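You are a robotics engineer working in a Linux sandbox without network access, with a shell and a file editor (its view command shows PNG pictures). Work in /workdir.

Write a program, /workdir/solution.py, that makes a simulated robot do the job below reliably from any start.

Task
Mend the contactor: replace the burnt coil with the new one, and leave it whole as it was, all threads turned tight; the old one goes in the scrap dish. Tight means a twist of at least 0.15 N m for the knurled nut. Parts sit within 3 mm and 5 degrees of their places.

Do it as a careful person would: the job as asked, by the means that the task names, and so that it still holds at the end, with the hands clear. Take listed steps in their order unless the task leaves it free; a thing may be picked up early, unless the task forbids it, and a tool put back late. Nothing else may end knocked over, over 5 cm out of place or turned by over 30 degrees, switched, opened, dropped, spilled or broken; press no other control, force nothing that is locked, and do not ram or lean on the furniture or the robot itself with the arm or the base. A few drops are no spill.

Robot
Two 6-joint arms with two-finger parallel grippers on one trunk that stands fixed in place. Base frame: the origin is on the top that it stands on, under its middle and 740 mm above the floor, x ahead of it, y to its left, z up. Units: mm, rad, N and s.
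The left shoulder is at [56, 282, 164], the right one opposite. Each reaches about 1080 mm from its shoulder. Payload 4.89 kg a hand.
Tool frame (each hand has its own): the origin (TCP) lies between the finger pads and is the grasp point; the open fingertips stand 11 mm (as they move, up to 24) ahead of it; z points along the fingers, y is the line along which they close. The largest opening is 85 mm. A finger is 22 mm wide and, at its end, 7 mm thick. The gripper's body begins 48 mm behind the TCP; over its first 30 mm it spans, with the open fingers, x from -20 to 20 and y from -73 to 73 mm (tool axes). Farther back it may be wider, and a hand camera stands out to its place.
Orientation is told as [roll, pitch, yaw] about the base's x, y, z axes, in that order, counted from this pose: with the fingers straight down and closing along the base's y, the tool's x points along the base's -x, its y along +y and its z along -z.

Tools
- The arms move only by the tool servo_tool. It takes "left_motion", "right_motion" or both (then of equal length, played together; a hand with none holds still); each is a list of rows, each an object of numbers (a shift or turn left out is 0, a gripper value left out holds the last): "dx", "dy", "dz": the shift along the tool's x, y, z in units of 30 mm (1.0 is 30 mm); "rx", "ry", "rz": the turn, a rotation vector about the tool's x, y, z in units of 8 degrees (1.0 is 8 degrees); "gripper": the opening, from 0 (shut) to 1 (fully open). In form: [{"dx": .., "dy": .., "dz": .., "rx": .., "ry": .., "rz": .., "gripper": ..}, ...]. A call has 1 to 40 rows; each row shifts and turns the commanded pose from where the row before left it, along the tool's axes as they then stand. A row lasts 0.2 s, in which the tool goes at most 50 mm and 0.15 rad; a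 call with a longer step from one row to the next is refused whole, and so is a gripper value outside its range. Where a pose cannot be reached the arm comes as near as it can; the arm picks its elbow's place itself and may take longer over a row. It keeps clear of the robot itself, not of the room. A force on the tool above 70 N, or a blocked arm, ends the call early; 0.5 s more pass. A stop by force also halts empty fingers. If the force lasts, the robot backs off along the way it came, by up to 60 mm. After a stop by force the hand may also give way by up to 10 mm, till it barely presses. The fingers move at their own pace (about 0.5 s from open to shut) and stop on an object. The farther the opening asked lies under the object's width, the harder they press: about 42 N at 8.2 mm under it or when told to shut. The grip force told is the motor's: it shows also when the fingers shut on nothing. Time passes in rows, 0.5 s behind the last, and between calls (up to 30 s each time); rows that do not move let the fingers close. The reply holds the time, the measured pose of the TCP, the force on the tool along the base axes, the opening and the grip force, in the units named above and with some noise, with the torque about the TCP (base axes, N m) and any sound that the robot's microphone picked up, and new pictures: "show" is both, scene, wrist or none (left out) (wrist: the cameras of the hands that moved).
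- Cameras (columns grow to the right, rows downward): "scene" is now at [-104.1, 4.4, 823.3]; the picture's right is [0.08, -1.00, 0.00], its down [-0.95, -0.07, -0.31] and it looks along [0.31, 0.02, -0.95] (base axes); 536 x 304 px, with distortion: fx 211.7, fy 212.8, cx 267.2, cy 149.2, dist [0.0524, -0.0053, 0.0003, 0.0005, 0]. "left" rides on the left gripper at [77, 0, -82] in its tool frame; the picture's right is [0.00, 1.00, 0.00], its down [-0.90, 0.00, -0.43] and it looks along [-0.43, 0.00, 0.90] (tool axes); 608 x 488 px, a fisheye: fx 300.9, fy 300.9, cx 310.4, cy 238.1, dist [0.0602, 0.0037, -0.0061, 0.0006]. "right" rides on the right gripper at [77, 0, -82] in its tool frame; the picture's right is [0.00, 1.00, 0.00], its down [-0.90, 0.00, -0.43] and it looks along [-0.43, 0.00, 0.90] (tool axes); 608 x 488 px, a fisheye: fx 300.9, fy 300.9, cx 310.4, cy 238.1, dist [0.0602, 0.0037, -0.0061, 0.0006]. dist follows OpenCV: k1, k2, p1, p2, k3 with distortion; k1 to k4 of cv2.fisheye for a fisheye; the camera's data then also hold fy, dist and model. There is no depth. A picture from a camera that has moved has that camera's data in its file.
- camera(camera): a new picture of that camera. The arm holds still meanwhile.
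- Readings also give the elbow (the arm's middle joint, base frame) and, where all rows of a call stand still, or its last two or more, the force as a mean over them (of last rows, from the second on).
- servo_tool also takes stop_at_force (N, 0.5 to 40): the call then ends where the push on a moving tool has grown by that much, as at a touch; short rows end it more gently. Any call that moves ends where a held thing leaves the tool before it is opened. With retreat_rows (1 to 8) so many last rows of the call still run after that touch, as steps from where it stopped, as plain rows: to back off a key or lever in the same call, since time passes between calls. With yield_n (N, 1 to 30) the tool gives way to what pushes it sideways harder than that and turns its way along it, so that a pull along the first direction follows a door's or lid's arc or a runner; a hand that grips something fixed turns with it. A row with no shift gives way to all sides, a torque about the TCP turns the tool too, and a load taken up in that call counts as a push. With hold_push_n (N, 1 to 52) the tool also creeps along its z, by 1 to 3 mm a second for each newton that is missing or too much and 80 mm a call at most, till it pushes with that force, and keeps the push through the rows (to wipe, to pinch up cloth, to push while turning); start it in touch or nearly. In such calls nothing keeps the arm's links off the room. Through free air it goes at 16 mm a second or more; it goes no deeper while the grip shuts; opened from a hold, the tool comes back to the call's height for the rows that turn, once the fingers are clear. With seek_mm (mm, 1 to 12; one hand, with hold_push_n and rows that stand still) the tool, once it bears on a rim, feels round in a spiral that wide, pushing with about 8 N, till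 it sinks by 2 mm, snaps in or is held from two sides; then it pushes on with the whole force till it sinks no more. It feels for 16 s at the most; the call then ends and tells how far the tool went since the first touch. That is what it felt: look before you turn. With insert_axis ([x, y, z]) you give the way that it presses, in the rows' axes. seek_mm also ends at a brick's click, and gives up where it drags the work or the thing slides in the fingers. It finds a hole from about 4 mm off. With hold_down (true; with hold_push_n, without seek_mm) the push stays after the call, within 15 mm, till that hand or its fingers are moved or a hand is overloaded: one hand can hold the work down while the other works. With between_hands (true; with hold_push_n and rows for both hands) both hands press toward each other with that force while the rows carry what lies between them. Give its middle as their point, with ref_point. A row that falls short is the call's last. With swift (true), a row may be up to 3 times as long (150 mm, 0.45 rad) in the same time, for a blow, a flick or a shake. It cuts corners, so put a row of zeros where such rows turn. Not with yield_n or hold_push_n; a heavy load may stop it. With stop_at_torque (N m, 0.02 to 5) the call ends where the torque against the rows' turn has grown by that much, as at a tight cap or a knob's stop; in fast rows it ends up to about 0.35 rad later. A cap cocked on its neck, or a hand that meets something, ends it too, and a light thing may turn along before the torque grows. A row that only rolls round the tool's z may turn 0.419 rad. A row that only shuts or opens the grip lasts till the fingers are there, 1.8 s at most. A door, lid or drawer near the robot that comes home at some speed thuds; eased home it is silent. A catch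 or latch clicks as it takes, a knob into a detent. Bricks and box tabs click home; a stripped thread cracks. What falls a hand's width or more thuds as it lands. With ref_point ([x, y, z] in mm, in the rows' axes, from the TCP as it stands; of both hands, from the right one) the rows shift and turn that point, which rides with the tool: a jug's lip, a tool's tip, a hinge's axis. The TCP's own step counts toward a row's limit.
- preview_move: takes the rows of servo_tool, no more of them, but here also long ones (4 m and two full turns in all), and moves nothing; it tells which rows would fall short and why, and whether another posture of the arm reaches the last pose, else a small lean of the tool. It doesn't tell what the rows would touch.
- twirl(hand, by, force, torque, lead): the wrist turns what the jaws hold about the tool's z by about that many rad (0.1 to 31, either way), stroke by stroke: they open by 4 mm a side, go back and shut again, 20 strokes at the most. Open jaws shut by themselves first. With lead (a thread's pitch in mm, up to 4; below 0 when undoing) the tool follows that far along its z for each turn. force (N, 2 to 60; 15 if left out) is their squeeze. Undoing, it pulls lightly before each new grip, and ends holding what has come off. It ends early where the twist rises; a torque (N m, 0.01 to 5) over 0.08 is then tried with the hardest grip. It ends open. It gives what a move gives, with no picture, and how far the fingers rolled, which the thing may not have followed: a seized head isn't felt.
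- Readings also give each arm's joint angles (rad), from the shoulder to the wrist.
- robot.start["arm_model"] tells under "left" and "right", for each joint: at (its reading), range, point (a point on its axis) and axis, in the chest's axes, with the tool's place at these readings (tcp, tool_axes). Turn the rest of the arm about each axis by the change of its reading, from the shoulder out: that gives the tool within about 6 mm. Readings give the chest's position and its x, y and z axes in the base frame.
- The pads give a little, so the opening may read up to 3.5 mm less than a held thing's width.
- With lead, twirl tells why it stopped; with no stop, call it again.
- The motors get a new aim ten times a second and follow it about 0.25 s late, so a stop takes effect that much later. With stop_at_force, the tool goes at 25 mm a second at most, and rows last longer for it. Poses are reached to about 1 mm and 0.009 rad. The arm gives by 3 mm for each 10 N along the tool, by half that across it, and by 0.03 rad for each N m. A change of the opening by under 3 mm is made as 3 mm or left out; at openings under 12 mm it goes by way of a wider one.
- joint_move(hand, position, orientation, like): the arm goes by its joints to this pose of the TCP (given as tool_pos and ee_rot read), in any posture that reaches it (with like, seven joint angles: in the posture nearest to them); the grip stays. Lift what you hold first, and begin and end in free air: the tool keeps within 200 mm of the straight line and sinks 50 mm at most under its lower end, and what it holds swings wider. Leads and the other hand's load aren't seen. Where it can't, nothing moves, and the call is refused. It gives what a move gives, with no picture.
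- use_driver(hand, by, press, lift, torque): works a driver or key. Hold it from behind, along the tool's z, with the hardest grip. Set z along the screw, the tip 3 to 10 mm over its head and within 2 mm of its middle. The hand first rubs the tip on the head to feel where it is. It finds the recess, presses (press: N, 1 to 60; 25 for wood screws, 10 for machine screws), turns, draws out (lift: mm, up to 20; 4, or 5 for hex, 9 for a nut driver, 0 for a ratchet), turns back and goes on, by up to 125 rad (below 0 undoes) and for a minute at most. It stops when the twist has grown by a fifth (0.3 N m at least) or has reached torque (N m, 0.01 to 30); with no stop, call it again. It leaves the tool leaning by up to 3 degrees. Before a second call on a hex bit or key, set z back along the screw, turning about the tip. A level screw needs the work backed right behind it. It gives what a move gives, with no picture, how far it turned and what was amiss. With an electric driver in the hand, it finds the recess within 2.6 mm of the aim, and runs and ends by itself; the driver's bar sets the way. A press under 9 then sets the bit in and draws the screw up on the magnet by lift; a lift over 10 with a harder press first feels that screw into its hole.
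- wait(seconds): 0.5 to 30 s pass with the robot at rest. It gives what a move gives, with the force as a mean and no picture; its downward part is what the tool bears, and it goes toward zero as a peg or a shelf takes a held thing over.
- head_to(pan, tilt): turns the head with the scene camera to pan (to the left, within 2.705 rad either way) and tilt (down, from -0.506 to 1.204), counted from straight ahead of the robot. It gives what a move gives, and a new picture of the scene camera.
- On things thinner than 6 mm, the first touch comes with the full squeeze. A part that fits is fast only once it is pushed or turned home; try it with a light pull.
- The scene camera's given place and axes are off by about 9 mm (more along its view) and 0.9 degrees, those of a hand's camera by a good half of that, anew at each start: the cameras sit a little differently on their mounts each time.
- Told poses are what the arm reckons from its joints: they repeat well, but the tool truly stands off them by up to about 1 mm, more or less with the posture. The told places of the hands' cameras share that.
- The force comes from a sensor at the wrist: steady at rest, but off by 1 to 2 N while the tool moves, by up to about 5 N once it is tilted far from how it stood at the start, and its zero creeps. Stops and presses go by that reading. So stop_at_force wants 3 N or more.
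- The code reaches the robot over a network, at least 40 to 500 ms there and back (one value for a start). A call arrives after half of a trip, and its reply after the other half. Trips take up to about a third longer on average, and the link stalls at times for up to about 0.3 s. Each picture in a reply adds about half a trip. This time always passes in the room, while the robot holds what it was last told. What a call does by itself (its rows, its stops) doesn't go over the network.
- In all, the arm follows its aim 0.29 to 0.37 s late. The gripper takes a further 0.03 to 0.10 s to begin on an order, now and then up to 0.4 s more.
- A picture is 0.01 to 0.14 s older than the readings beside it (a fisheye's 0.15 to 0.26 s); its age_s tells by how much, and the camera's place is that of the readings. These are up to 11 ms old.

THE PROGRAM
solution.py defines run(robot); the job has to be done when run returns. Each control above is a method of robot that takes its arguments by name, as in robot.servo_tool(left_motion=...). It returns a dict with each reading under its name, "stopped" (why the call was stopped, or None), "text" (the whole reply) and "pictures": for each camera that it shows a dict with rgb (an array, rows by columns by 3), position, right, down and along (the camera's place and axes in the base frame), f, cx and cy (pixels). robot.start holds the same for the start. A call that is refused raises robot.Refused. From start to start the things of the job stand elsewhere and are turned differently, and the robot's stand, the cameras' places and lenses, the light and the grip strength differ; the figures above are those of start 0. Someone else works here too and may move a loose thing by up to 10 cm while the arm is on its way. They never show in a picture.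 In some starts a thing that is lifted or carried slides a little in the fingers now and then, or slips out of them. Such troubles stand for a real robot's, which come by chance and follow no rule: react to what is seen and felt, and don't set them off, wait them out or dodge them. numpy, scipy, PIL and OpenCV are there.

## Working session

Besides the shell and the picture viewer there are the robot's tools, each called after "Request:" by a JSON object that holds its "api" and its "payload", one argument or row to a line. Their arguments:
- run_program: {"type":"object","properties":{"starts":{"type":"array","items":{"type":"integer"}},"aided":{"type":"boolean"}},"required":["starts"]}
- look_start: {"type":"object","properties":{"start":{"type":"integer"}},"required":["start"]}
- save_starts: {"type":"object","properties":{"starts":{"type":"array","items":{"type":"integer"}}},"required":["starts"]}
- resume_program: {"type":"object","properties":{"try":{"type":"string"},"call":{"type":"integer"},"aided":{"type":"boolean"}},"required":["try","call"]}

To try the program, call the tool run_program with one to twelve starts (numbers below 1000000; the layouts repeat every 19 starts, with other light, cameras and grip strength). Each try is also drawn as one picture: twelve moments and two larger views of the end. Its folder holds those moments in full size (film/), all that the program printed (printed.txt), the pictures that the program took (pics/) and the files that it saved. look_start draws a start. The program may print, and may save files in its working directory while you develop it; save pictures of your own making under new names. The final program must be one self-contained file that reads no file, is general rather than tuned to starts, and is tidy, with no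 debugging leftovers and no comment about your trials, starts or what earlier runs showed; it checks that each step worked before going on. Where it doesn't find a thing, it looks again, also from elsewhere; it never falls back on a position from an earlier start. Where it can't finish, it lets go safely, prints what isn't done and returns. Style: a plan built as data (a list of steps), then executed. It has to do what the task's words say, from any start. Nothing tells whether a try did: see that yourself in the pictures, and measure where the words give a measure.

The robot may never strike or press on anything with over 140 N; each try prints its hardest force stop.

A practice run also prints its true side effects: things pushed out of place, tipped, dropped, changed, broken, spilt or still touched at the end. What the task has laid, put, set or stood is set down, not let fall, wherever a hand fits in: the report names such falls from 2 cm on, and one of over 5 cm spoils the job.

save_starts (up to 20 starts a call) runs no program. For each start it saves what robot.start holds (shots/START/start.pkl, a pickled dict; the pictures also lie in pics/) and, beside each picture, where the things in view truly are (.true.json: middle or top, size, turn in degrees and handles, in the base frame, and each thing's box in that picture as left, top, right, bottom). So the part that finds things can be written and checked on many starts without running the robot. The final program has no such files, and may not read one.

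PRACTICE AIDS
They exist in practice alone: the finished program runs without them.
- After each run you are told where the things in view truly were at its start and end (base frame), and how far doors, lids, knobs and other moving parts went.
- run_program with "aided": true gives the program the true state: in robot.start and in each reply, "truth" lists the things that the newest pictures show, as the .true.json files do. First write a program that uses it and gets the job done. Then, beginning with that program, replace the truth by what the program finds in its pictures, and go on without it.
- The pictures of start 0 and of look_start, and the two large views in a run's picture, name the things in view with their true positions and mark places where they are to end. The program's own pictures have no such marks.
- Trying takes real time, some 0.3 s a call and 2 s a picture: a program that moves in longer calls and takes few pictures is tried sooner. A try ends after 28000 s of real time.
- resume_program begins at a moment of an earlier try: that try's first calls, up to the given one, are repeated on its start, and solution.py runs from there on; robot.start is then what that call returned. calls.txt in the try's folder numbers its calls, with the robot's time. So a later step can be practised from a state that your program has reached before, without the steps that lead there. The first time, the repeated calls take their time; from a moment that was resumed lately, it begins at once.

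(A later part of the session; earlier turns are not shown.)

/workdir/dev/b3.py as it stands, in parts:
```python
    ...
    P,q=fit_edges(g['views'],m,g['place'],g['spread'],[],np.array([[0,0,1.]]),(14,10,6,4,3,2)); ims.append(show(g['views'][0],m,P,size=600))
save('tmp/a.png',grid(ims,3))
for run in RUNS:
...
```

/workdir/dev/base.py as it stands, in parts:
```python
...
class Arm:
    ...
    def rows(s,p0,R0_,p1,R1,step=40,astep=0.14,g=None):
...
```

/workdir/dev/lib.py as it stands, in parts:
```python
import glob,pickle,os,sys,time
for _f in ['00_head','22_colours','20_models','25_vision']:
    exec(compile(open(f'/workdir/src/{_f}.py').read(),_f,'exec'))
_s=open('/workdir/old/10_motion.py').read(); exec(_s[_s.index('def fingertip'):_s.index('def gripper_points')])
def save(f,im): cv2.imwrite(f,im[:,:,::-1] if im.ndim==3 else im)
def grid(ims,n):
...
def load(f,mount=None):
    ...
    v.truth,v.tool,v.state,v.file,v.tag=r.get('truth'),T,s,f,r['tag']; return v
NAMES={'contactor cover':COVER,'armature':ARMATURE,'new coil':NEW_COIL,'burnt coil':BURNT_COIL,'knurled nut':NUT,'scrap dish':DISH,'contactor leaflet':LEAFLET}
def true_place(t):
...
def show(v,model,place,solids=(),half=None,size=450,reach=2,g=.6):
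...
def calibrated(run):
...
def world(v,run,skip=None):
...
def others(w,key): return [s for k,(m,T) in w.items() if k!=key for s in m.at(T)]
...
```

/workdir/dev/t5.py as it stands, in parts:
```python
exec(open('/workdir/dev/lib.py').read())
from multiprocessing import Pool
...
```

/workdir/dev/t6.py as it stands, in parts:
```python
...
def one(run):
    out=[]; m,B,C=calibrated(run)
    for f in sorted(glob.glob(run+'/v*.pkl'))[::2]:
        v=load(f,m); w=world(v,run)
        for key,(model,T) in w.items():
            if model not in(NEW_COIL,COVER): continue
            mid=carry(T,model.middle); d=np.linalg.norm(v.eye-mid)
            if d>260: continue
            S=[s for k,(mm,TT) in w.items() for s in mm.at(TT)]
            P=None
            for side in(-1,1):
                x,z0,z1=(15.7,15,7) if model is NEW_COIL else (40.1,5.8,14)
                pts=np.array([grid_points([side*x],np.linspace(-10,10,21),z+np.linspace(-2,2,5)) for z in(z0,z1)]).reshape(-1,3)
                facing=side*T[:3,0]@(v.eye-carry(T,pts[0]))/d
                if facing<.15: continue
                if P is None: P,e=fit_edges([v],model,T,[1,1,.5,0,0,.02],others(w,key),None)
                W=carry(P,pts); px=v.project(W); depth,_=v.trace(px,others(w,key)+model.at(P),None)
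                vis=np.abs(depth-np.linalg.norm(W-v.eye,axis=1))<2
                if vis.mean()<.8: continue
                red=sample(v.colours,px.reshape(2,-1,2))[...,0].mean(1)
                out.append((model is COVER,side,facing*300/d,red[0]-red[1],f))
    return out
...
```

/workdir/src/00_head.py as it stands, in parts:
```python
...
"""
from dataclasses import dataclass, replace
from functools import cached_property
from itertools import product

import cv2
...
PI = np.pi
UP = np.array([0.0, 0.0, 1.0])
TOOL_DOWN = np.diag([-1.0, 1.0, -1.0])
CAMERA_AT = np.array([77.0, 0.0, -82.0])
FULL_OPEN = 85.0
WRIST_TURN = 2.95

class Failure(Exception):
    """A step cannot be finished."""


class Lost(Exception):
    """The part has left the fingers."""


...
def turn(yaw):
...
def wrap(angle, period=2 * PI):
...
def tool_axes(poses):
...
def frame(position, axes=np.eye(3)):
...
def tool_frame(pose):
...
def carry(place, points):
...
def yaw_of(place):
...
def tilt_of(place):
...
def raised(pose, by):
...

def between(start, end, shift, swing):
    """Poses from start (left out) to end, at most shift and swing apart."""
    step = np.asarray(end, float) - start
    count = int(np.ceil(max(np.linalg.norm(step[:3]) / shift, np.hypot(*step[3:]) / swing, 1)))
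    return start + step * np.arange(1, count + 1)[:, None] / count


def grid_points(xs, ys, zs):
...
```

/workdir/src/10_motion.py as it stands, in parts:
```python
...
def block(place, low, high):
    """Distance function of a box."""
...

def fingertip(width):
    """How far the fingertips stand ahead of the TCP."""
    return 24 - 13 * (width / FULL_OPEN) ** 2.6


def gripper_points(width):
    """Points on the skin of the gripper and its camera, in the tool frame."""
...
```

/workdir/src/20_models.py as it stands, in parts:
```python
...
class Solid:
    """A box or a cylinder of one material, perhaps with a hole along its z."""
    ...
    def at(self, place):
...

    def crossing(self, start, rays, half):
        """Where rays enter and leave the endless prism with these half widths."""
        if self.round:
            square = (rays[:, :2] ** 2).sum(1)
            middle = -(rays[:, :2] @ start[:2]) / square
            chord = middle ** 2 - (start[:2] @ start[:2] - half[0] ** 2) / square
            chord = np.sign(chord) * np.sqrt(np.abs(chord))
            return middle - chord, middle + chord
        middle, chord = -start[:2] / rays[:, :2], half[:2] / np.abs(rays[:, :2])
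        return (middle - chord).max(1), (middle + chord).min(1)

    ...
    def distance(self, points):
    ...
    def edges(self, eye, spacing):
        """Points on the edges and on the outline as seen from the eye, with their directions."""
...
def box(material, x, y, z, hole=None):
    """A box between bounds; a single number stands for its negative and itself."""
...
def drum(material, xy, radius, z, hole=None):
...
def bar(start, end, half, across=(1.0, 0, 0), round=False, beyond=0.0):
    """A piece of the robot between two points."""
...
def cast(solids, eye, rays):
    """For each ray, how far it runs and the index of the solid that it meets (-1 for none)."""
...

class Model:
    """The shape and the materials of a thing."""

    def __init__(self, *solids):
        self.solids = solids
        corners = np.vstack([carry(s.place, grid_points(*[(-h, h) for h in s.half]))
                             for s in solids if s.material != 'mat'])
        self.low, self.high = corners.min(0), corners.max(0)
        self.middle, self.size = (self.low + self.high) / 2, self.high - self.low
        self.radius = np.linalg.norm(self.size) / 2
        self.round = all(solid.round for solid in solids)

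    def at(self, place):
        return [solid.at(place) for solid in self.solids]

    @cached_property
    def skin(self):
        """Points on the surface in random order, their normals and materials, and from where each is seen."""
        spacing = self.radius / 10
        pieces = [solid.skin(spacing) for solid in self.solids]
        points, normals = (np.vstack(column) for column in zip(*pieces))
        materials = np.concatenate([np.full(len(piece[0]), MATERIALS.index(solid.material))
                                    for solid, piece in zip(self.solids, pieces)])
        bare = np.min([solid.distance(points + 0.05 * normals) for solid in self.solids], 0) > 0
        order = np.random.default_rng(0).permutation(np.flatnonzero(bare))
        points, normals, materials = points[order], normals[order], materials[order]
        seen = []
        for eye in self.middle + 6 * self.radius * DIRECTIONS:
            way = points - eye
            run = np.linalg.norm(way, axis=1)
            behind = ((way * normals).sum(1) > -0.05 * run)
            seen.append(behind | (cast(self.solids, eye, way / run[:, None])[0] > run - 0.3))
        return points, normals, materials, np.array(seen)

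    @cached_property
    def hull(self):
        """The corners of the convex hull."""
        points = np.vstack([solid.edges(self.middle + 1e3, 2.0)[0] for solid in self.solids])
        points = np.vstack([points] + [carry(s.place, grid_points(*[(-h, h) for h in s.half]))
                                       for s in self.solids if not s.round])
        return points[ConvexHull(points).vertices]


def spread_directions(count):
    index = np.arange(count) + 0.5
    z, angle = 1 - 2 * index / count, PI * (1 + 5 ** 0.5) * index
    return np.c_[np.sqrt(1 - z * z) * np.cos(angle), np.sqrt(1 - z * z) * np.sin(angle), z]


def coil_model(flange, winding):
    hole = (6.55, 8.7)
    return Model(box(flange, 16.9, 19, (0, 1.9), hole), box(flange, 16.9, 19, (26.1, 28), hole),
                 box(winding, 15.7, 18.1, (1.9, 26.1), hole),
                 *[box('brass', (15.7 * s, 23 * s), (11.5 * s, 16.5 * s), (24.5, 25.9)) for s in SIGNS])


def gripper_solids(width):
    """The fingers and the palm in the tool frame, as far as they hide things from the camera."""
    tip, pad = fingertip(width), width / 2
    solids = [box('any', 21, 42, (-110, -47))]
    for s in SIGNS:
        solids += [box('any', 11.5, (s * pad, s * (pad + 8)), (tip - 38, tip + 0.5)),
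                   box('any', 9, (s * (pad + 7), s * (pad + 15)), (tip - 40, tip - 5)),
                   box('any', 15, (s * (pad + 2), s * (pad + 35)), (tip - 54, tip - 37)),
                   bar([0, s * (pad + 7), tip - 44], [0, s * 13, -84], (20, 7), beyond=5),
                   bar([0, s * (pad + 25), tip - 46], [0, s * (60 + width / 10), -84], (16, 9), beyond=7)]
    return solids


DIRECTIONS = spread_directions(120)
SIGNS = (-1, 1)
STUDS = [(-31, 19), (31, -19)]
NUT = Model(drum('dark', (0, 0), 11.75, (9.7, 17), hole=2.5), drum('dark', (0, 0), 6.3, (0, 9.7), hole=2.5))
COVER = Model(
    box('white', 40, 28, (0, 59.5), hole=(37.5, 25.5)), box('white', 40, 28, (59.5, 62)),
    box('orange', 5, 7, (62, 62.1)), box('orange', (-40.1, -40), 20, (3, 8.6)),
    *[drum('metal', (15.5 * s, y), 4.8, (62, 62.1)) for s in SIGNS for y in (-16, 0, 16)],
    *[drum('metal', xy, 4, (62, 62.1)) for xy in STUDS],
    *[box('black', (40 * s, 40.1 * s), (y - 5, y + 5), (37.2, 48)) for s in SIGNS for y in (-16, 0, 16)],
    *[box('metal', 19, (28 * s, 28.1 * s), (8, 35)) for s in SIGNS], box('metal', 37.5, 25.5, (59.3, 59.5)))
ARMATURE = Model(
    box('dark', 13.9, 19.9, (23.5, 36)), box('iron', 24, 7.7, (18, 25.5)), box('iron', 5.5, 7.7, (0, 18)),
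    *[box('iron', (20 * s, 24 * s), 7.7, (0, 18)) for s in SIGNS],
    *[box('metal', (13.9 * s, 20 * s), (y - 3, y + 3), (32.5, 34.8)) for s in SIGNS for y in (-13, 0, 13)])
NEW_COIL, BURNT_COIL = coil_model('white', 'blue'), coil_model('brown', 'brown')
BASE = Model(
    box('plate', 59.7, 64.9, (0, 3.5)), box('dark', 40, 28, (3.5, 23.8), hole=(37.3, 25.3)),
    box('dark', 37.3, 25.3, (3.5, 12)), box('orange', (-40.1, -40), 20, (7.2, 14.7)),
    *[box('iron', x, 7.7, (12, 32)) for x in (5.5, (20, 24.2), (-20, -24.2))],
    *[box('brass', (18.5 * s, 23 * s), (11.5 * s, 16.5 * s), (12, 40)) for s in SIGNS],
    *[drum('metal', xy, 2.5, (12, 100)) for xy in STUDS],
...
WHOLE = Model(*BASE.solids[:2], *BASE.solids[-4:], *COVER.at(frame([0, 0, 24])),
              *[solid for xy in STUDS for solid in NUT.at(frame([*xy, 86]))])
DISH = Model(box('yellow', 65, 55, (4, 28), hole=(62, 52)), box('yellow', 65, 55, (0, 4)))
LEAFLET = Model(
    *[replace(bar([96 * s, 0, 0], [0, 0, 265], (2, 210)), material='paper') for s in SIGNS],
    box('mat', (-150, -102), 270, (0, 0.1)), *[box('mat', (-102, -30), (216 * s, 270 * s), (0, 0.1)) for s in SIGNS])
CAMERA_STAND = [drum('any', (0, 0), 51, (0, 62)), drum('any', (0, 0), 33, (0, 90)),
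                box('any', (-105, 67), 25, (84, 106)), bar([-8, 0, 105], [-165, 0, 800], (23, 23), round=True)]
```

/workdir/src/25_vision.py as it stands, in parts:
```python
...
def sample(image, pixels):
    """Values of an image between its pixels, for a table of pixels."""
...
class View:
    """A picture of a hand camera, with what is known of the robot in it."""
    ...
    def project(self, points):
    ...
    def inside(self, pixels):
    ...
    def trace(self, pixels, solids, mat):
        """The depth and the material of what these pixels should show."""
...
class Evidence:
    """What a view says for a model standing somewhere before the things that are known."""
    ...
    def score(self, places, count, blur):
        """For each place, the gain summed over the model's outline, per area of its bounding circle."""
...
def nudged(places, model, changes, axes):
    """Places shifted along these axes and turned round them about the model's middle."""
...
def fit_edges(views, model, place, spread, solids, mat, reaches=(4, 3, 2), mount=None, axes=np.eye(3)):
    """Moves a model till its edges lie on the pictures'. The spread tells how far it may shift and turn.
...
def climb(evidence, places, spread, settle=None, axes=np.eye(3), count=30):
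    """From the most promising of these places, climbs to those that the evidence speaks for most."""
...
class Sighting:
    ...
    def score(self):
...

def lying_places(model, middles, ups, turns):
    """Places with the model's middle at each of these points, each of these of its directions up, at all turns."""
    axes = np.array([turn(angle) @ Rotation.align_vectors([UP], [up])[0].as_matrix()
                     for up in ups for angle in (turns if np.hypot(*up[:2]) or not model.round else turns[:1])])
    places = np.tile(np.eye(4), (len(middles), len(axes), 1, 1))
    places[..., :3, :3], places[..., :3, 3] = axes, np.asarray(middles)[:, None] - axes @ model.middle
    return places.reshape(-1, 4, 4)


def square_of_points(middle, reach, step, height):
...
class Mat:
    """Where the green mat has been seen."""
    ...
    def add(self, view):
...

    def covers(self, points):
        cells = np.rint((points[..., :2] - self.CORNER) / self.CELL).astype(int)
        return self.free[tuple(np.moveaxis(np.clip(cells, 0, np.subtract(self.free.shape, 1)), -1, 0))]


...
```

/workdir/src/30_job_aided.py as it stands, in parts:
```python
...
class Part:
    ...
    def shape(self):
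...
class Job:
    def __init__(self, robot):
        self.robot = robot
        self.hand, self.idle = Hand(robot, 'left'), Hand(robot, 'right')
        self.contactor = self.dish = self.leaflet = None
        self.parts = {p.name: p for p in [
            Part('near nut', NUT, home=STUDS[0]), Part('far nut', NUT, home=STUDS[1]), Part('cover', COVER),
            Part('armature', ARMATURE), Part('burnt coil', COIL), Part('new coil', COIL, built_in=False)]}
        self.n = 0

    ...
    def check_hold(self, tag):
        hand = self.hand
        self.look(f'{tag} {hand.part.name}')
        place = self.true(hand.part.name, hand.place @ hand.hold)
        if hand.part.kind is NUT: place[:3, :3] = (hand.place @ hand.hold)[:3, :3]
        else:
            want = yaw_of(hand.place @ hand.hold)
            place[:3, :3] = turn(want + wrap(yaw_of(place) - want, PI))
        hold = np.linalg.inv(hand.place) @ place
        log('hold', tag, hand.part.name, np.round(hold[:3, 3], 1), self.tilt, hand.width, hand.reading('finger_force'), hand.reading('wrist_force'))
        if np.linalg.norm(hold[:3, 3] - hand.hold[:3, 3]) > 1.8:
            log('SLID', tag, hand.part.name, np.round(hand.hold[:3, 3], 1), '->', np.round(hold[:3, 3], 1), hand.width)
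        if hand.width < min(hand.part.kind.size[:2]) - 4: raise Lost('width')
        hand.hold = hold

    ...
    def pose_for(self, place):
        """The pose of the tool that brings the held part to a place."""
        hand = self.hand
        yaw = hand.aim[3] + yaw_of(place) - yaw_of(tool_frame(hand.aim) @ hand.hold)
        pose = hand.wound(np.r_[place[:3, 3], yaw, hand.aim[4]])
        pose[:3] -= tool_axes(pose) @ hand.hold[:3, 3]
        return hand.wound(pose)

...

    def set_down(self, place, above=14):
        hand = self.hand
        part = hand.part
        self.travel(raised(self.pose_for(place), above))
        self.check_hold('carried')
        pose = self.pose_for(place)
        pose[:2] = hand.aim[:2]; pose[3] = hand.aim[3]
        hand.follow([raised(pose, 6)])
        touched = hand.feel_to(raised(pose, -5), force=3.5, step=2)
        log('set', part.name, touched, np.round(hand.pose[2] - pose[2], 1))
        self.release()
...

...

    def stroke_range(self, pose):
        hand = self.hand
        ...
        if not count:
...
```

```bash
cd /workdir; export OMP_NUM_THREADS=1 OPENBLAS_NUM_THREADS=1; cat > tmp/a.py <<'E'
exec(open('/workdir/dev/lib.py').read())
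ims={-1:[],1:[]}
for run in sorted(glob.glob('runs/014_start*')):
    m,B,C=calibrated(run); n={-1:0,1:0}
    for f in sorted(glob.glob(run+'/v*.pkl'))[:45]:
        v=load(f,m); w=world(v,run)
        for key,(model,T) in w.items():
            if model is not NEW_COIL: continue
            d=np.linalg.norm(v.eye-carry(T,model.middle))
            for side in(-1,1):
                facing=side*T[:3,0]@(v.eye-carry(T,[side*15.7,0,14]))/d
                if facing*300/d<.6 or d>260 or n[side]>=3 or not v.inside(v.project(T[:3,3])): continue
                P,e=fit_edges([v],model,T,[1,1,.5,0,0,.02],others(w,key),None)
                if e<.2: continue
                ys,zs=np.meshgrid(np.linspace(20,-20,200)*-side,np.linspace(28,0,140))
                px=v.project(carry(P,np.dstack([0*ys+side*15.7,ys,zs])))
                im=sample(v.rgb,px).astype(np.uint8); cv2.putText(im,f'{side} {facing:.2f} {d:.0f}',(2,12),0,.4,(255,0,0)); ims[side].append(im); n[side]+=1
save('tmp/a.png',grid(ims[-1][:32]+ims[1][:24],8))
E
python tmp/a.py
```

```text
(no output)
```

View /workdir/tmp/a.png

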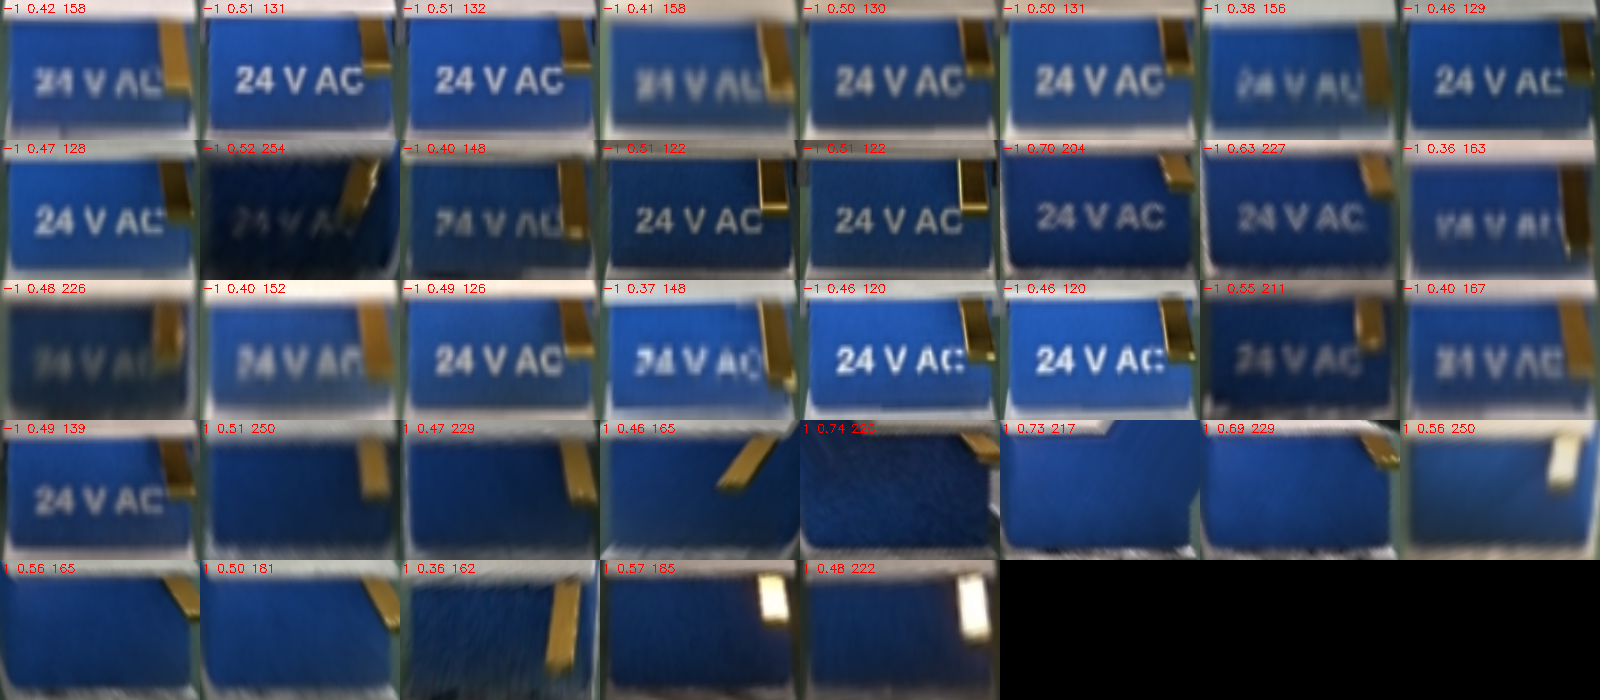

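```bash
cd /workdir; export OMP_NUM_THREADS=1 OPENBLAS_NUM_THREADS=1; sed -i 's/(15.7,15,7)/(15.7,12,18)/; s/np.linspace(-10,10,21),z+np.linspace(-2,2,5)/-side*np.linspace(0,12,21),z+np.linspace(-1.5,1.5,5)/' dev/t6.py; python dev/t6.py
```

```text
0 -1 0 24 [-0.19 -0.15  0.03  0.31  0.36]
0 -1 0.4 31 [0.05 0.1  0.31 0.47 0.52]
0 -1 0.7 31 [0.44 0.48 0.55 0.59 0.61]
0 1 0 16 [-0.28 -0.27 -0.22  0.04  0.08]
0 1 0.4 24 [-0.27 -0.18  0.03  0.14  0.25]
0 1 0.7 8 [-0.18 -0.13  0.03  0.09  0.09]
1 -1 0 95 [0.06 0.13 0.27 0.42 0.52]
1 -1 0.4 67 [0.27 0.36 0.49 0.6  0.62]
1 -1 0.7 23 [0.47 0.47 0.52 0.56 0.61]
1 1 0 19 [-0.01 -0.01  0.    0.01  0.01]
1 1 0.4 7 [-0. -0. -0.  0.  0.]
```

```bash
cd /workdir; cat > solution.py <<'E'
import numpy as np
def run(robot):
    r = robot.joint_move(hand='left', position=[490,273,390], orientation=[0,0,0])
    r = robot.joint_move(hand='left', position=[260,150,350], orientation=[0,0,0])
    def pv(*goals):
        p=np.array([260,150,350.]); rows=[]
        for g in goals:
            d=(np.array(g[:3])-p)/30; p=np.array(g[:3],float); rows.append(dict(dx=-d[0],dy=d[1],dz=-d[2],rz=-g[3]/np.radians(8) if len(g)>3 else 0))
        r=robot.preview_move(left_motion=rows)
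        print(goals,{k:v for k,v in r.items() if k not in('pictures','text')}); print(r['text'][:900]); print()
    pv((240,300,350),(240,300,150),(240,300,60))
    pv((100,210,350),(100,210,30))
    pv((250,0,350),(250,0,150))
    pv((250,0,350,3.0))
    pv((250,0,350,-4.2))
    pv((250,0,350,-5))
    pv((0,0,350),(0,0,100))
    pv((100,350,350),(250,0,350))
E
```

```text
(no output)
```

Request:
{"api": "run_program", "payload": {
  "starts": [0],
  "aided": true
}}

```text
start 0: the program ran to its end; ended at 6 s after 10 calls; force stops 0; side effects: none; picture: runs/016_start0/film.png
truly, at the start (base frame, mm): new coil middle [278.0, -18.0, 14.0], turned 99.0 degrees; contactor cover middle [160.0, 40.0, 55.0], turned -90.0 degrees; knurled nut middle [129.0, 59.0, 95.0], turned -90.0 degrees; knurled nut middle [191.0, 21.0, 95.0], turned -90.0 degrees; con scrap top [130.0, -149.0, 4.0], turned 156.0 degrees; contactor leaflet middle [434.0, 31.0, 133.0], turned -85.0 degrees
truly, at the end (base frame, mm): new coil middle [278.0, -18.0, 14.0], turned 99.0 degrees; contactor cover middle [160.0, 40.0, 55.0], turned -90.0 degrees; knurled nut middle [129.0, 59.0, 95.0], turned -90.0 degrees; knurled nut middle [191.0, 21.0, 95.0], turned -90.0 degrees; con scrap top [130.0, -149.0, 4.0], turned 156.0 degrees; contactor leaflet middle [434.0, 31.0, 133.0], turned -85.0 degrees
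'stopped': None, 'left hand would fall short': "row 1, 2 (row 1: the arm would meet the robot's body; short by 36.0 mm and 0.0 rad; no clear posture reaches the last pose from here; it does with the tool turned by [0.367, 0.367, 0.0] rad about the base axes)", 'truth': [{'name': 'new coil', 'centre': [278.0, -18.0, 14.0], 'size': [38.0, 46.0, 28.0], 'yaw': 99.0, 'tilt': 0, 'foot_top_z': [0.0, 28.0]}, {'name': 'contactor cover', 'centre': [160.0, 40.0, 55.0], 'size': [56.0, 80.0, 62.0], 'yaw': -90.0, 'tilt': 0, 'foot_top_z': [24.0, 86.0]}, {'name': 'knurled nut', 'centre': [129.0, 59.0, 95.0], 'size': [24.0, 24.0, 18.0], 'yaw': -90.0, 'tilt': 0, 'foot_top_z': [86.0, 104.0]}, {'name': 'knurled nut', 'centre': [191.0, 21.0, 95.0], 'size': [24.0, 24.0, 18.0], 'yaw': -90.0, 'tilt': 0, 'foot_top_z': [86.0, 104.0]}, {'name': 'con scrap', 'top': [130.0, -149.0, 4.0], 'size': [124.0, 104.0], 'yaw': 156.0}, {'name': 'contactor leaflet', 'centre': [434.0, 31.0, 133.0], 'size': [420.0, 193.0, 265.0], 'yaw': -85.0, 'tilt': 0, 'foot_top_z': [0.0, 265.0]}]}
left hand would fall short: row 1, 2 (row 1: the arm would meet the robot's body; short by 36.0 mm and 0.0 rad; no clear posture reaches the last pose from here; it does with the tool turned by [0.367, 0.367, 0.0] rad about the base axes)

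((100, 350, 350), (250, 0, 350)) {'stopped': None, 'left hand would fall short': "row 1, 2 (row 1: the arm can't take that pose from this posture; short by 54.0 mm and 0.0 rad; another posture of the arm reaches the last pose)", 'truth': [{'name': 'new coil', 'centre': [278.0, -18.0, 14.0], 'size': [38.0, 46.0, 28.0], 'yaw': 99.0, 'tilt': 0, 'foot_top_z': [0.0, 28.0]}, {'name': 'contactor cover', 'centre': [160.0, 40.0, 55.0], 'size': [56.0, 80.0, 62.0], 'yaw': -90.0, 'tilt': 0, 'foot_top_z': [24.0, 86.0]}, {'name': 'knurled nut', 'centre': [129.0, 59.0, 95.0], 'size': [24.0, 24.0, 18.0], 'yaw': -90.0, 'tilt': 0, 'foot_top_z': [86.0, 104.0]}, {'name': 'knurled nut', 'centre': [191.0, 21.0, 95.0], 'size': [24.0, 24.0, 18.0], 'yaw': -90.0, 'tilt': 0, 'foot_top_z': [86.0, 104.0]}, {'name': 'con scrap', 'top': [130.0, -149.0, 4.0], 'size': [124.0, 104.0], 'yaw': 156.0}, {'name': 'contactor leaflet', 'centre': [434.0, 31.0, 133.0], 'size': [420.0, 193.0, 265.0], 'yaw': -85.0, 'tilt': 0, 'foot_top_z': [0.0, 265.0]}]}
left hand would fall short: row 1, 2 (row 1: the arm can't take that pose from this posture; short by 54.0 mm and 0.0 rad; another posture of the arm reaches the last pose)
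```

```bash
cd /workdir; grep -v "^((" runs/016_start0/printed.txt | cut -c1-400; grep "^((" runs/016_start0/printed.txt | cut -c1-200
```

```text
left hand would fall short: row 3 (row 3: the arm would meet the robot's body; short by 52.0 mm and 0.0 rad; no clear posture reaches the last pose from here; it does with the tool turned by [0.0, 0.262, 0.0] rad about the base axes)

left hand would fall short: row 2 (row 2: the arm would meet the robot's body; short by 33.0 mm and 0.0 rad; no clear posture reaches the last pose from here; it does with the tool turned by [0.0, 0.262, 0.0] rad about the base axes)

every row is in reach

left hand would fall short: row 1 (row 1: joint 6 at its end (1 is at the shoulder); short by 37.0 mm and 0.716 rad; another posture of the arm reaches the last pose)

left hand would fall short: row 1 (row 1: joint 6 at its end (1 is at the shoulder); short by 10.0 mm and 0.314 rad; another posture of the arm reaches the last pose)

left hand would fall short: row 1 (row 1: joint 6 at its end (1 is at the shoulder); short by 32.0 mm and 1.134 rad; another posture of the arm reaches the last pose)

left hand would fall short: row 1, 2 (row 1: the arm would meet the robot's body; short by 36.0 mm and 0.0 rad; no clear posture reaches the last pose from here; it does with the tool turned by [0.367, 0.367, 0.0] rad about the base axes)

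left hand would fall short: row 1, 2 (row 1: the arm can't take that pose from this posture; short by 54.0 mm and 0.0 rad; another posture of the arm reaches the last pose)

((240, 300, 350), (240, 300, 150), (240, 300, 60)) {'stopped': None, 'left hand would fall short': "row 3 (row 3: the arm would meet the robot's body; short by 52.0 mm and 0.0 rad; no clear posture re
((100, 210, 350), (100, 210, 30)) {'stopped': None, 'left hand would fall short': "row 2 (row 2: the arm would meet the robot's body; short by 33.0 mm and 0.0 rad; no clear posture reaches the last po
((250, 0, 350), (250, 0, 150)) {'stopped': None, 'every row is in reach': '', 'truth': [{'name': 'new coil', 'centre': [278.0, -18.0, 14.0], 'size': [38.0, 46.0, 28.0], 'yaw': 99.0, 'tilt': 0, 'foot_t
((250, 0, 350, 3.0),) {'stopped': None, 'left hand would fall short': 'row 1 (row 1: joint 6 at its end (1 is at the shoulder); short by 37.0 mm and 0.716 rad; another posture of the arm reaches the l
((250, 0, 350, -4.2),) {'stopped': None, 'left hand would fall short': 'row 1 (row 1: joint 6 at its end (1 is at the shoulder); short by 10.0 mm and 0.314 rad; another posture of the arm reaches the 
((250, 0, 350, -5),) {'stopped': None, 'left hand would fall short': 'row 1 (row 1: joint 6 at its end (1 is at the shoulder); short by 32.0 mm and 1.134 rad; another posture of the arm reaches the la
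((0, 0, 350), (0, 0, 100)) {'stopped': None, 'left hand would fall short': "row 1, 2 (row 1: the arm would meet the robot's body; short by 36.0 mm and 0.0 rad; no clear posture reaches the last pose f
((100, 350, 350), (250, 0, 350)) {'stopped': None, 'left hand would fall short': "row 1, 2 (row 1: the arm can't take that pose from this posture; short by 54.0 mm and 0.0 rad; another posture of the 
```

```bash
cd /workdir; df -h . | tail -1; du -sh runs; cp src/*.py old/ 2>/dev/null; git -C /workdir status >/dev/null 2>&1 || true
mkdir -p old/v1; cp src/*.py old/v1/; rm src/10_motion.py src/30_job_aided.py; mv src/22_colours.py src/15_colours.py; sed -i "s/22_colours/15_colours/" dev/lib.py dev/colours.py; sed -i "/^_s=open/d" dev/lib.py
python - <<'E'
s=open('src/00_head.py').read()
s=s.replace('''from dataclasses import dataclass, replace
from functools import cached_property
from itertools import product
''','''import re
from bisect import insort
from dataclasses import dataclass, replace
from functools import cache, cached_property
from itertools import pairwise, product
''')
s=s.replace('''CAMERA_AT = np.array([77.0, 0.0, -82.0])
''','''CAMERA_AT = np.array([77.0, 0.0, -82.0])
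CAMERA_ALONG = np.array([-0.43, 0.0, 0.903])
''')
s=s.replace('''    """A step cannot be finished."""


class Lost(Exception):
    """The part has left the fingers."""
''','''    """Something has not gone as planned."""
''')
s=s.replace('''def between(start, end, shift, swing):''','''def between(start, end, shift, swing):''')
s=s.rstrip()+'''


def unit(vectors):
    return vectors / (np.linalg.norm(vectors, axis=-1, keepdims=True) + 1e-9)
'''
open('src/00_head.py','w').write(s)

s=open('src/20_models.py').read()
s=s.replace('''    def crossing(self, start, rays, half):''','''    def grown(self, by):
        return replace(self, half=self.half + by)

    @property
    def corners(self):
        return carry(self.place, grid_points(*[(-half, half) for half in self.half]))

    def crossing(self, start, rays, half):''')
s=s.replace('''class Model:
    """The shape and the materials of a thing."""

    def __init__(self, *solids):
        self.solids = solids
        corners = np.vstack([carry(s.place, grid_points(*[(-h, h) for h in s.half]))
                             for s in solids if s.material != 'mat'])
''','''def gaps(solids, points, enough=30.0):
    """How far each point is from the nearest of these solids, counted up to what is enough."""
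    flat = points.reshape(-1, 3)
    least, low, high = np.full(len(flat), enough), flat.min(0), flat.max(0)
    for solid in solids:
        middle, reach = solid.place[:3, 3], np.abs(solid.place[:3, :3]) @ solid.half + enough
        if (middle + reach > low).all() and (middle - reach < high).all():
            near = np.flatnonzero(flat[:, 2] < middle[2] + reach[2])
            least[near] = np.minimum(least[near], solid.distance(flat[near]))
    return least.reshape(points.shape[:-1])


@dataclass
class Mark:
    """A stripe or a label on a model's -x side: a band that is redder than the plain band beside it."""
    x: float
    height: float
    plain: float
    redder: float
    least_pixels_per_mm: float


class Model:
    """The shape and the materials of a thing."""

    def __init__(self, *solids, mark=None):
        self.solids, self.mark = solids, mark
        corners = np.vstack([solid.corners for solid in solids if solid.material != 'mat'])
''')
a=s.index('    @cached_property\n    def hull'); b=s.index('def spread_directions')
s=s[:a]+'''    @cached_property
    def hull(self):
        """The corners of the convex hull."""
        points = np.vstack([solid.edges(self.middle + 1e3, 2.0)[0] if solid.round else solid.corners
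                            for solid in self.solids if solid.material != 'mat'])
        return points[ConvexHull(points).vertices]

    @cached_property
    def rests(self):
        """The directions that point up when the thing lies at rest."""
        weight = np.average([solid.place[:3, 3] for solid in self.solids], 0,
                            [solid.half.prod() for solid in self.solids])
        faces = ConvexHull(self.hull).equations
        feet = weight - (faces[:, :3] @ weight + faces[:, 3])[:, None] * faces[:, :3]
        rests = [UP]
        for up in -faces[(feet @ faces[:, :3].T + faces[:, 3]).max(1) < 0.3, :3]:
            up = np.array([np.hypot(*up[:2]), 0, up[2]]) if self.round else up
            if (np.array(rests) @ up).max() < 0.99:
                rests.append(up)
        return np.array(rests)

    def laid(self, places, floor):
        """The same places, raised or lowered till the thing touches a level floor."""
        places = places.copy()
        places[..., 2, 3] = floor - (places[..., 2, :3] @ self.hull.T).min(-1)
        return places


'''+s[b:]
s=s.replace("def coil_model(flange, winding):","def coil_model(flange, winding, mark=None):").replace("(24.5, 25.9)) for s in SIGNS])","(24.5, 25.9)) for s in SIGNS], mark=mark)")
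s=s.replace('''def gripper_solids(width):''','''def fingertip(width):
    """How far the fingertips stand ahead of the TCP."""
    return 24 - 13 * (width / FULL_OPEN) ** 2.6


def gripper_solids(width):''')
s=s.replace('''    return solids


DIRECTIONS''','''    return solids


@cache
def gripper_points(width):
    """Points on the skin of the gripper and of its camera, in the tool frame."""
    points = [drum('any', (0, 0), 38, (-200, -85)).skin(22)[0]]
    for solid in gripper_solids(width) + [box('any', (-56, -30), 20, (-122, -78)), box('any', (40, 96), 17, (-112, -74))]:
        spacing = np.linalg.norm(solid.half) / 2.4
        points += [solid.corners, solid.edges(UP, spacing)[0], solid.skin(1.5 * spacing)[0]]
    return np.vstack(points)


DIRECTIONS''')
s=s.replace("box('metal', 37.5, 25.5, (59.3, 59.5)))","box('metal', 37.5, 25.5, (59.3, 59.5)),\n    mark=Mark(40.1, 5.8, 14, 0.07, 0.15))")
s=s.replace("NEW_COIL, BURNT_COIL = coil_model('white', 'blue'), coil_model('brown', 'brown')","NEW_COIL, BURNT_COIL = coil_model('white', 'blue', Mark(15.7, 12, 18, 0.26, 0.6)), coil_model('brown', 'brown')")
s=s.replace("NUT.at(frame([*xy, 86]))])","NUT.at(frame([*xy, 86]))], mark=Mark(40.1, 29.8, 38, 0.07, 0.15))")
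s=s.replace("box('any', (-105, 67), 25, (84, 106)), bar([-8, 0, 105], [-165, 0, 800], (23, 23), round=True)]","box('any', (-105, 69), 27, (84, 108)), bar([-8, 0, 105], [-165, 0, 800], (23, 23), round=True)]\nTABLE = box('any', 2000, 2000, (-100, 0))")
open('src/20_models.py','w').write(s)

s=open('src/25_vision.py').read()
s=s.replace('''def lying_places(''','''def mark_in_front(views, model, place, solids):
    """The place, turned half round if the pictures show the model's mark on its other side."""
    mark, vote = model.mark, 0.0
    for view, side in product(views if mark else (), SIGNS):
        bands = carry(place, [grid_points([side * mark.x], -side * np.linspace(0, 12, 21), z + np.linspace(-1.5, 1.5, 5))
                              for z in (mark.height, mark.plain)])
        way = view.eye - bands
        run, pixels = np.linalg.norm(way, axis=-1), view.project(bands)
        clarity = np.mean(side * way @ place[:3, 0] * view.focus[0] / run ** 2) - mark.least_pixels_per_mm
        depth = view.trace(pixels.reshape(-1, 2), model.at(place) + solids, None)[0]
        if clarity > 0 and np.mean(np.abs(depth - run.ravel()) < 2) > 0.8:
            marked, plain = sample(view.colours, pixels)[..., 0].mean(1)
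            vote -= side * clarity * np.clip((marked - plain) / mark.redder - 1, -1, 1)
    return place @ frame([0, 0, 0], turn(PI * (vote < 0)))


def lying_places(''')
open('src/25_vision.py','w').write(s)
E
cat > src/30_arm.py <<'E'

# ---------------------------------------------------------------- the arm

def rod_distance(points, start, end):
    """For each pose, how far its points are from the line between its start and end."""
    points, along = points - start[:, None], (end - start)[:, None]
    share = np.clip((points * along).sum(-1) / (along ** 2).sum(-1), 0, 1)
    return np.linalg.norm(points - share[..., None] * along, axis=-1)


def rows_between(start, end, shift, swing):
    """The rows of servo_tool that lead straight from one pose to another."""
    rows = []
    for before, after in pairwise([start, *between(start, end, shift, swing)]):
        axes = tool_axes(before)
        change = np.r_[axes.T @ (after - before)[:3] / 30,
                       Rotation.from_matrix(axes.T @ tool_axes(after)).as_rotvec() / np.radians(8)]
        rows.append({key: float(value) for key, value in zip(('dx', 'dy', 'dz', 'rx', 'ry', 'rz'), change)
                     if abs(value) > 1e-9})
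    return rows


class Hand:
    """One arm with its gripper: keeps track of the commanded pose and moves in straight lines."""

    def __init__(self, robot, side):
        self.robot, self.side = robot, side
        self.inward = -1 if side == 'left' else 1
        model = robot.start['arm_model'][side]
        joints = np.array(model['point'])
        self.hub = np.r_[joints[0, :2], robot.start['chest position'][2]]
        self.length = np.sqrt(np.linalg.norm(joints[5] - model['tcp']) ** 2 - 100 ** 2)
        self.offset = abs((joints[5] - joints[0]) @ model['axis'][1])
        self.part = self.hold = None
        self.reply = robot.start
        self.aim = self.pose

    def reading(self, name):
        return np.array(self.reply[f'{self.side}_{name}'], float)

    @property
    def width(self):
        return float(self.reading('width'))

    @property
    def place(self):
        axes = Rotation.from_euler('xyz', self.reading('ee_rot')).as_matrix() @ TOOL_DOWN
        return frame(self.reading('tool_pos'), axes)

    @property
    def pose(self):
        angles, (_, pitch, yaw) = self.reading('joint angles'), self.reading('ee_rot')
        wound = self.inward * (angles[0] - angles[6])
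        return np.r_[self.reading('tool_pos'), wound + wrap(yaw - wound), pitch]

    def posture(self, poses):
        """The arm at these poses: its joints' places, its heading, and its slack to the limits."""
        poses = np.atleast_2d(poses)
        along = tool_axes(poses)[:, :, 2]
        wrist = poses[:, :3] - self.length * along
        out = (wrist - self.hub)[:, :2]
        radius = np.maximum(np.hypot(*out.T), self.offset + 1)
        heading = np.arctan2(out[:, 1], out[:, 0]) - self.inward * np.arcsin(self.offset / radius)
        ahead = np.c_[np.cos(heading), np.sin(heading), 0 * heading]
        across = self.inward * np.cross(UP, ahead)
        bend = wrist - 100 * self.inward * unit(np.cross(along, across))
        reach = np.c_[((bend - self.hub) * ahead).sum(1), bend[:, 2] - self.hub[2]]
        span = np.hypot(*reach.T)
        lift = np.arctan2(reach[:, 1], reach[:, 0]) + np.arccos(
            np.clip((425 ** 2 + span ** 2 - 392 ** 2) / (2 * 425 * span), -1, 1))
        elbow = self.hub + 425 * (np.cos(lift)[:, None] * ahead + np.sin(lift)[:, None] * UP)
        slack = np.minimum.reduce([span - 122, 790 - span, (2.9 - lift) * 200,
                                   (WRIST_TURN - np.abs(poses[:, 3] - heading)) * 1000 + 30])
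        return dict(across=across, elbow=elbow, bend=bend, wrist=wrist, heading=heading, slack=slack)

    def shoulder(self):
        """The arm's foot, shoulder and upper arm as they stand."""
        arm = self.posture(self.aim)
        across, elbow = arm['across'][0], arm['elbow'][0]
        return [drum('any', self.hub[:2], 78, (0, 230)),
                bar(self.hub, self.hub + 150 * across, (64, 64), UP, round=True, beyond=60),
                bar(self.hub + 138 * across, elbow + 138 * across, (58, 58), across, round=True, beyond=60)]

    def clearance(self, poses, width, obstacles, load=()):
        """For each pose, the least gap between the arm (with a load) and itself or an obstacle."""
        poses = np.atleast_2d(poses)
        arm = self.posture(poses)
        across, elbow, bend, wrist = (arm[name] for name in ('across', 'elbow', 'bend', 'wrist'))
        skin = np.vstack([gripper_points(round(width)), np.reshape(load, (-1, 3))])
        skin = poses[:, None, :3] + skin @ tool_axes(poses).transpose(0, 2, 1)
        end, hub = bend - self.offset * across, self.hub + 0 * across
        forearm = np.stack([end + share * (elbow - end) for share in (0, 0.2, 0.4, 0.6)]
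                           + [end - 15 * across, bend - 65 * across, bend, (bend + wrist) / 2, wrist], 1)
        own = np.minimum.reduce([rod_distance(skin[:, ::3], hub * [1, 1, 0], hub) - 84,
                                 rod_distance(skin[:, ::3], hub, hub + 160 * across) - 72,
                                 rod_distance(skin[:, ::3], hub + 138 * across, elbow + 138 * across) - 60])
        return np.minimum.reduce([arm['slack'], own.min(1), gaps(obstacles, skin).min(1),
                                  gaps(obstacles, forearm, 80.0).min(1) - 48])

    def wound(self, pose):
        """The same pose with its yaw brought into the wrist's range."""
        pose = np.array(pose, float)
        heading = self.posture(pose)['heading'][0]
        pose[3] = heading + wrap(pose[3] - heading)
        return pose

    def reaches(self, stops, leading=0):
        """Asks the robot whether the arm can pass through these poses; so many leading ones do not count."""
        legs = [rows_between(start, end, 200, 0.8) for start, end in pairwise([self.aim, *stops])]
        try:
            text = self.robot.preview_move(**{f'{self.side}_motion': sum(legs, [])})['text']
        except self.robot.Refused:
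            return False
        short = re.findall(r'\d+', ''.join(re.findall(r'fall short: ([^(]*)', text)))
        return all(int(row) <= sum(map(len, legs[:leading])) for row in short)

    def rows_to(self, pose, step=45.0):
        """Rows that lead straight from the commanded pose to this one, which they make the commanded one."""
        start, self.aim = self.aim, np.asarray(pose, float)
        rolls = np.allclose(np.delete(self.aim - start, 3), 0) and abs(start[4]) < 1e-9
        return rows_between(start, self.aim, step, 0.41 if rolls and not self.part else 0.14)

    def play(self, rows, **options):
        """Runs the rows; returns why they were stopped, or None."""
        for first in range(0, len(rows), 40):
            self.reply = self.robot.servo_tool(**{f'{self.side}_motion': rows[first:first + 40]}, **options)
            stopped = self.reply['stopped']
            if stopped and 'left the tool' in stopped:
                raise Failure(stopped)
            if stopped:
                return stopped
        return None

    def follow(self, poses, step=45.0, width=None):
        """Moves through free air along these poses and checks that the tool has arrived."""
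        rows = [row for pose in poses for row in self.rows_to(pose, step) + [{}]]
        if width is not None:
            rows[0]['gripper'] = float(width / FULL_OPEN)
        stopped = self.play(rows + [{}])
        miss = self.pose - self.aim
        if stopped or np.linalg.norm(miss[:3]) > 5 or np.abs(miss[3:]).max() > 0.06:
            raise Failure(f'the arm did not get to {np.round(self.aim, 1)} ({stopped})')

    def reset(self):
        """Makes the commanded pose known again after a call that changed it by itself."""
        self.aim = self.pose
        self.aim[4] *= abs(self.aim[4]) > 0.05
        try:
            self.reply = self.robot.joint_move(hand=self.side, position=self.aim[:3].tolist(),
                                               orientation=[0, float(self.aim[4]), float(wrap(self.aim[3]))],
                                               like=self.reading('joint angles').tolist())
        except self.robot.Refused:
            pass

    def settle(self, pose):
        """Comes to a pose exactly, in short steps from above that each take out the last one's error."""
        for height, trust in ((4.0, 0.0), (2.0, 0.6), (0.0, 0.3)):
            goal = raised(pose, height)
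            self.follow([goal], step=20)
            self.aim = goal + trust * (self.pose - goal) * [1, 1, 1, 0, 0]

    def feel_to(self, height, force=4.0, step=4.0):
        """Moves straight up or down to a height and stops at a touch; tells whether there was one."""
        if not self.play(self.rows_to(raised(self.aim, height - self.aim[2]), step), stop_at_force=force):
            return False
        self.aim = raised(self.aim, self.pose[2] - height)
        return True

    def lower(self, expected, lowest, force=4.0, step=4.0):
        """Goes down till it touches something; a touch well above the expected height is felt for twice."""
        last = np.inf
        while self.feel_to(lowest, force, step) and expected + 3 < self.pose[2] < last - 2:
            last = self.pose[2]
        return self.pose[2] - expected

    def grip(self, width):
        self.play([{'gripper': float(min(width / FULL_OPEN, 1))}])
E
cat > src/40_bench.py <<'E'

# ---------------------------------------------------------------- what is known of the bench

@dataclass(eq=False)
class Thing:
    """A thing on the bench. Its doubt tells by how much its place may be wrong."""
    name: str
    model: Model
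    crisp: float                # the share of its edges that a good picture shows at the least
    place: np.ndarray = None
    doubt: float = np.inf

    @property
    def middle(self):
        return carry(self.place, self.model.middle)

    @property
    def points(self):
        return carry(self.place, self.model.hull)

    def bulk(self, place):
        model = self.model
        return Solid('any', place @ frame(model.middle), model.size / 2, round=model.round)


@dataclass(eq=False, kw_only=True)
class Part(Thing):
    seat: tuple                 # its place in the contactor
    entry: float                # the height of its foot where it begins to engage
    grip: float                 # the height of the TCP above its foot in the straight grip
    pinch: float                # the height of the middle of the faces that the pads press on
    face: float                 # how far those faces reach round their middle
    slides: tuple               # how far it may slide up and down in the fingers and still be fitted
    spot: np.ndarray = None     # the pose of the tool at the place that is kept free for it

    @property
    def straight_hold(self):
        return frame([0, 0, self.grip], TOOL_DOWN)


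def make_parts():
    nut = dict(entry=100, grip=26.5, pinch=13.3, face=1, slides=(-4.5, 4))
    coil = dict(seat=(0, 0, 16), entry=42, grip=33, pinch=14, face=12, slides=(-2, 9))
    return [Part('near nut', NUT, 0.2, seat=(*STUDS[0], 86), **nut),
            Part('far nut', NUT, 0.2, seat=(*STUDS[1], 86), **nut),
            Part('cover', COVER, 0.35, seat=(0, 0, 24), entry=100, grip=47, pinch=31, face=26, slides=(-5, 20)),
            Part('armature', ARMATURE, 0.16, seat=(0, 0, 38), entry=46, grip=33, pinch=30, face=5, slides=(-8, 12)),
            Part('burnt coil', BURNT_COIL, 0.15, **coil), Part('new coil', NEW_COIL, 0.16, **coil)]


def shift_between(model, place, other):
    """How far the model's corners move from one place to the other."""
    corners = np.array([[0, 0, 0], [0, 0, model.high[2]]]) if model.round else model.hull
    return np.linalg.norm(carry(place, corners) - carry(other, corners), axis=1).max()


class Bench:
    """The things, where they are, and how pictures tell that."""
    DISH_FLOOR, THREAD = 4.0, 5.0

    def __init__(self):
        self.mat = Mat()
        self.base, self.dish = Thing('contactor', BASE, 0.3), Thing('scrap dish', DISH, 0.12)
        self.leaflet = Thing('leaflet', LEAFLET, 0.05)
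        self.parts = {part.name: part for part in make_parts()}

    def scenery(self, without=None):
        """The solids that pictures should show."""
        solids = [solid for thing in (self.base, self.dish, *self.parts.values())
                  if thing is not without and not thing.doubt for solid in thing.model.at(thing.place)]
        if self.leaflet is not without and not self.leaflet.doubt:
            solids += [replace(solid, material='any') for solid in LEAFLET.at(self.leaflet.place)[:2]]
        return solids

    def obstacles(self, without=None):
        """The solids to keep away from."""
        solids = [solid.grown(margin) for thing, margin in ((self.base, 0), (self.dish, 0), (self.leaflet, 8))
                  if not thing.doubt for solid in thing.model.at(thing.place) if solid.half.min() > 1]
        return solids + CAMERA_STAND + [part.bulk(part.place).grown(part.doubt) for part in self.parts.values()
                                        if part is not without and part.doubt < np.inf]

    def seat(self, part):
        return self.base.place @ frame(part.seat)

    def seated(self, part):
        """Whether a part sits in its seat; a nut may be anywhere on its thread."""
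        offset = np.linalg.inv(self.seat(part)) @ part.place
        if part.model.round:
            return np.hypot(*offset[:2, 3]) < 2.2 and offset[2, 3] < self.THREAD + 2.5 and tilt_of(offset) < 0.15
        turned = wrap(yaw_of(offset), 2 * PI if part.model.mark else PI)
        return np.linalg.norm(offset[:3, 3]) < 2.4 and abs(turned) < 0.07 and tilt_of(offset) < 0.07

    def on_contactor(self, part):
        return gaps(BASE.at(self.base.place)[:1], np.vstack([part.points, part.middle]) * [1, 1, 0]).min() < 1

    def in_dish(self, part):
        inside = np.abs(carry(np.linalg.inv(self.dish.place), part.points)[:, :2]) < DISH.high[:2]
        return inside.all() and part.points[:, 2].min() < self.DISH_FLOOR + 4

    def evidence(self, thing, views, model=None):
        border = None if thing is self.leaflet else self.mat.border
        return [Evidence(view, model or thing.model, self.scenery(thing), border) for view in views]

    def sight(self, thing, evidence, places, spread, axes=np.eye(3)):
        return sight([one.view for one in evidence], evidence, places, spread, self.scenery(thing),
                     None if thing is self.leaflet else self.mat.border, axes)

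    def accept(self, thing, views, sighting, expected=False):
        """Takes a sighting for true if it is clear; less will do where it only confirms what was expected."""
        ease = 0.6 if expected else 1.0
        good = sighting.colours > 0.3 * ease and sighting.edges > thing.crisp * ease
        if good:
            thing.place = mark_in_front(views, thing.model, sighting.place, self.scenery(thing))
        thing.doubt = 0.0 if good else np.inf
        return good

    def locate(self, thing, views, reach=12.0):
        """Measures a thing that should lie near its known place; tells whether it is there."""
        model, evidence, known = thing.model, self.evidence(thing, views), thing.place
        if model.round and self.seated(thing):
            seats = nudged(self.seat(thing), model, np.outer(np.arange(-1, 16, 0.5), np.eye(6)[2]), np.eye(3))
            places, spread = seats[[np.argmax(evidence[0].score(seats, 1500, 0))]], [0.35, 0.35, 2, 0, 0, 0]
        else:
            step, turns = reach / 3, np.arange(-2, 3) * 0.12
            changes = [[x, y, 0, 0, 0, angle] for x, y, _ in square_of_points([0, 0], reach, step, 0) for angle in turns]
            places = climb(evidence, nudged(known, model, np.array(changes), np.eye(3)),
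                           np.array([step / 2, step / 2, 0, 0, 0, 0.06]), count=8)
            places, spread = [known, *places[:2]], [2, 2, 0, 0, 0, 0.05]
        best = self.sight(thing, evidence, places, spread)[0]
        return self.accept(thing, views, best, shift_between(model, known, best.place) < 2.5)

    def scan(self, thing, views, middle, reach, ups=(UP,), turns=None, model=None):
        """Sightings of a thing anywhere round a point, the best first."""
        model = model or thing.model
        step = np.clip(model.radius / 4, 7, 25)
        turns = np.arange(0, 2 * PI, 2 * step / model.radius) if turns is None else turns
        places = model.laid(lying_places(model, square_of_points(middle, reach, step, 0), ups, turns), 0)
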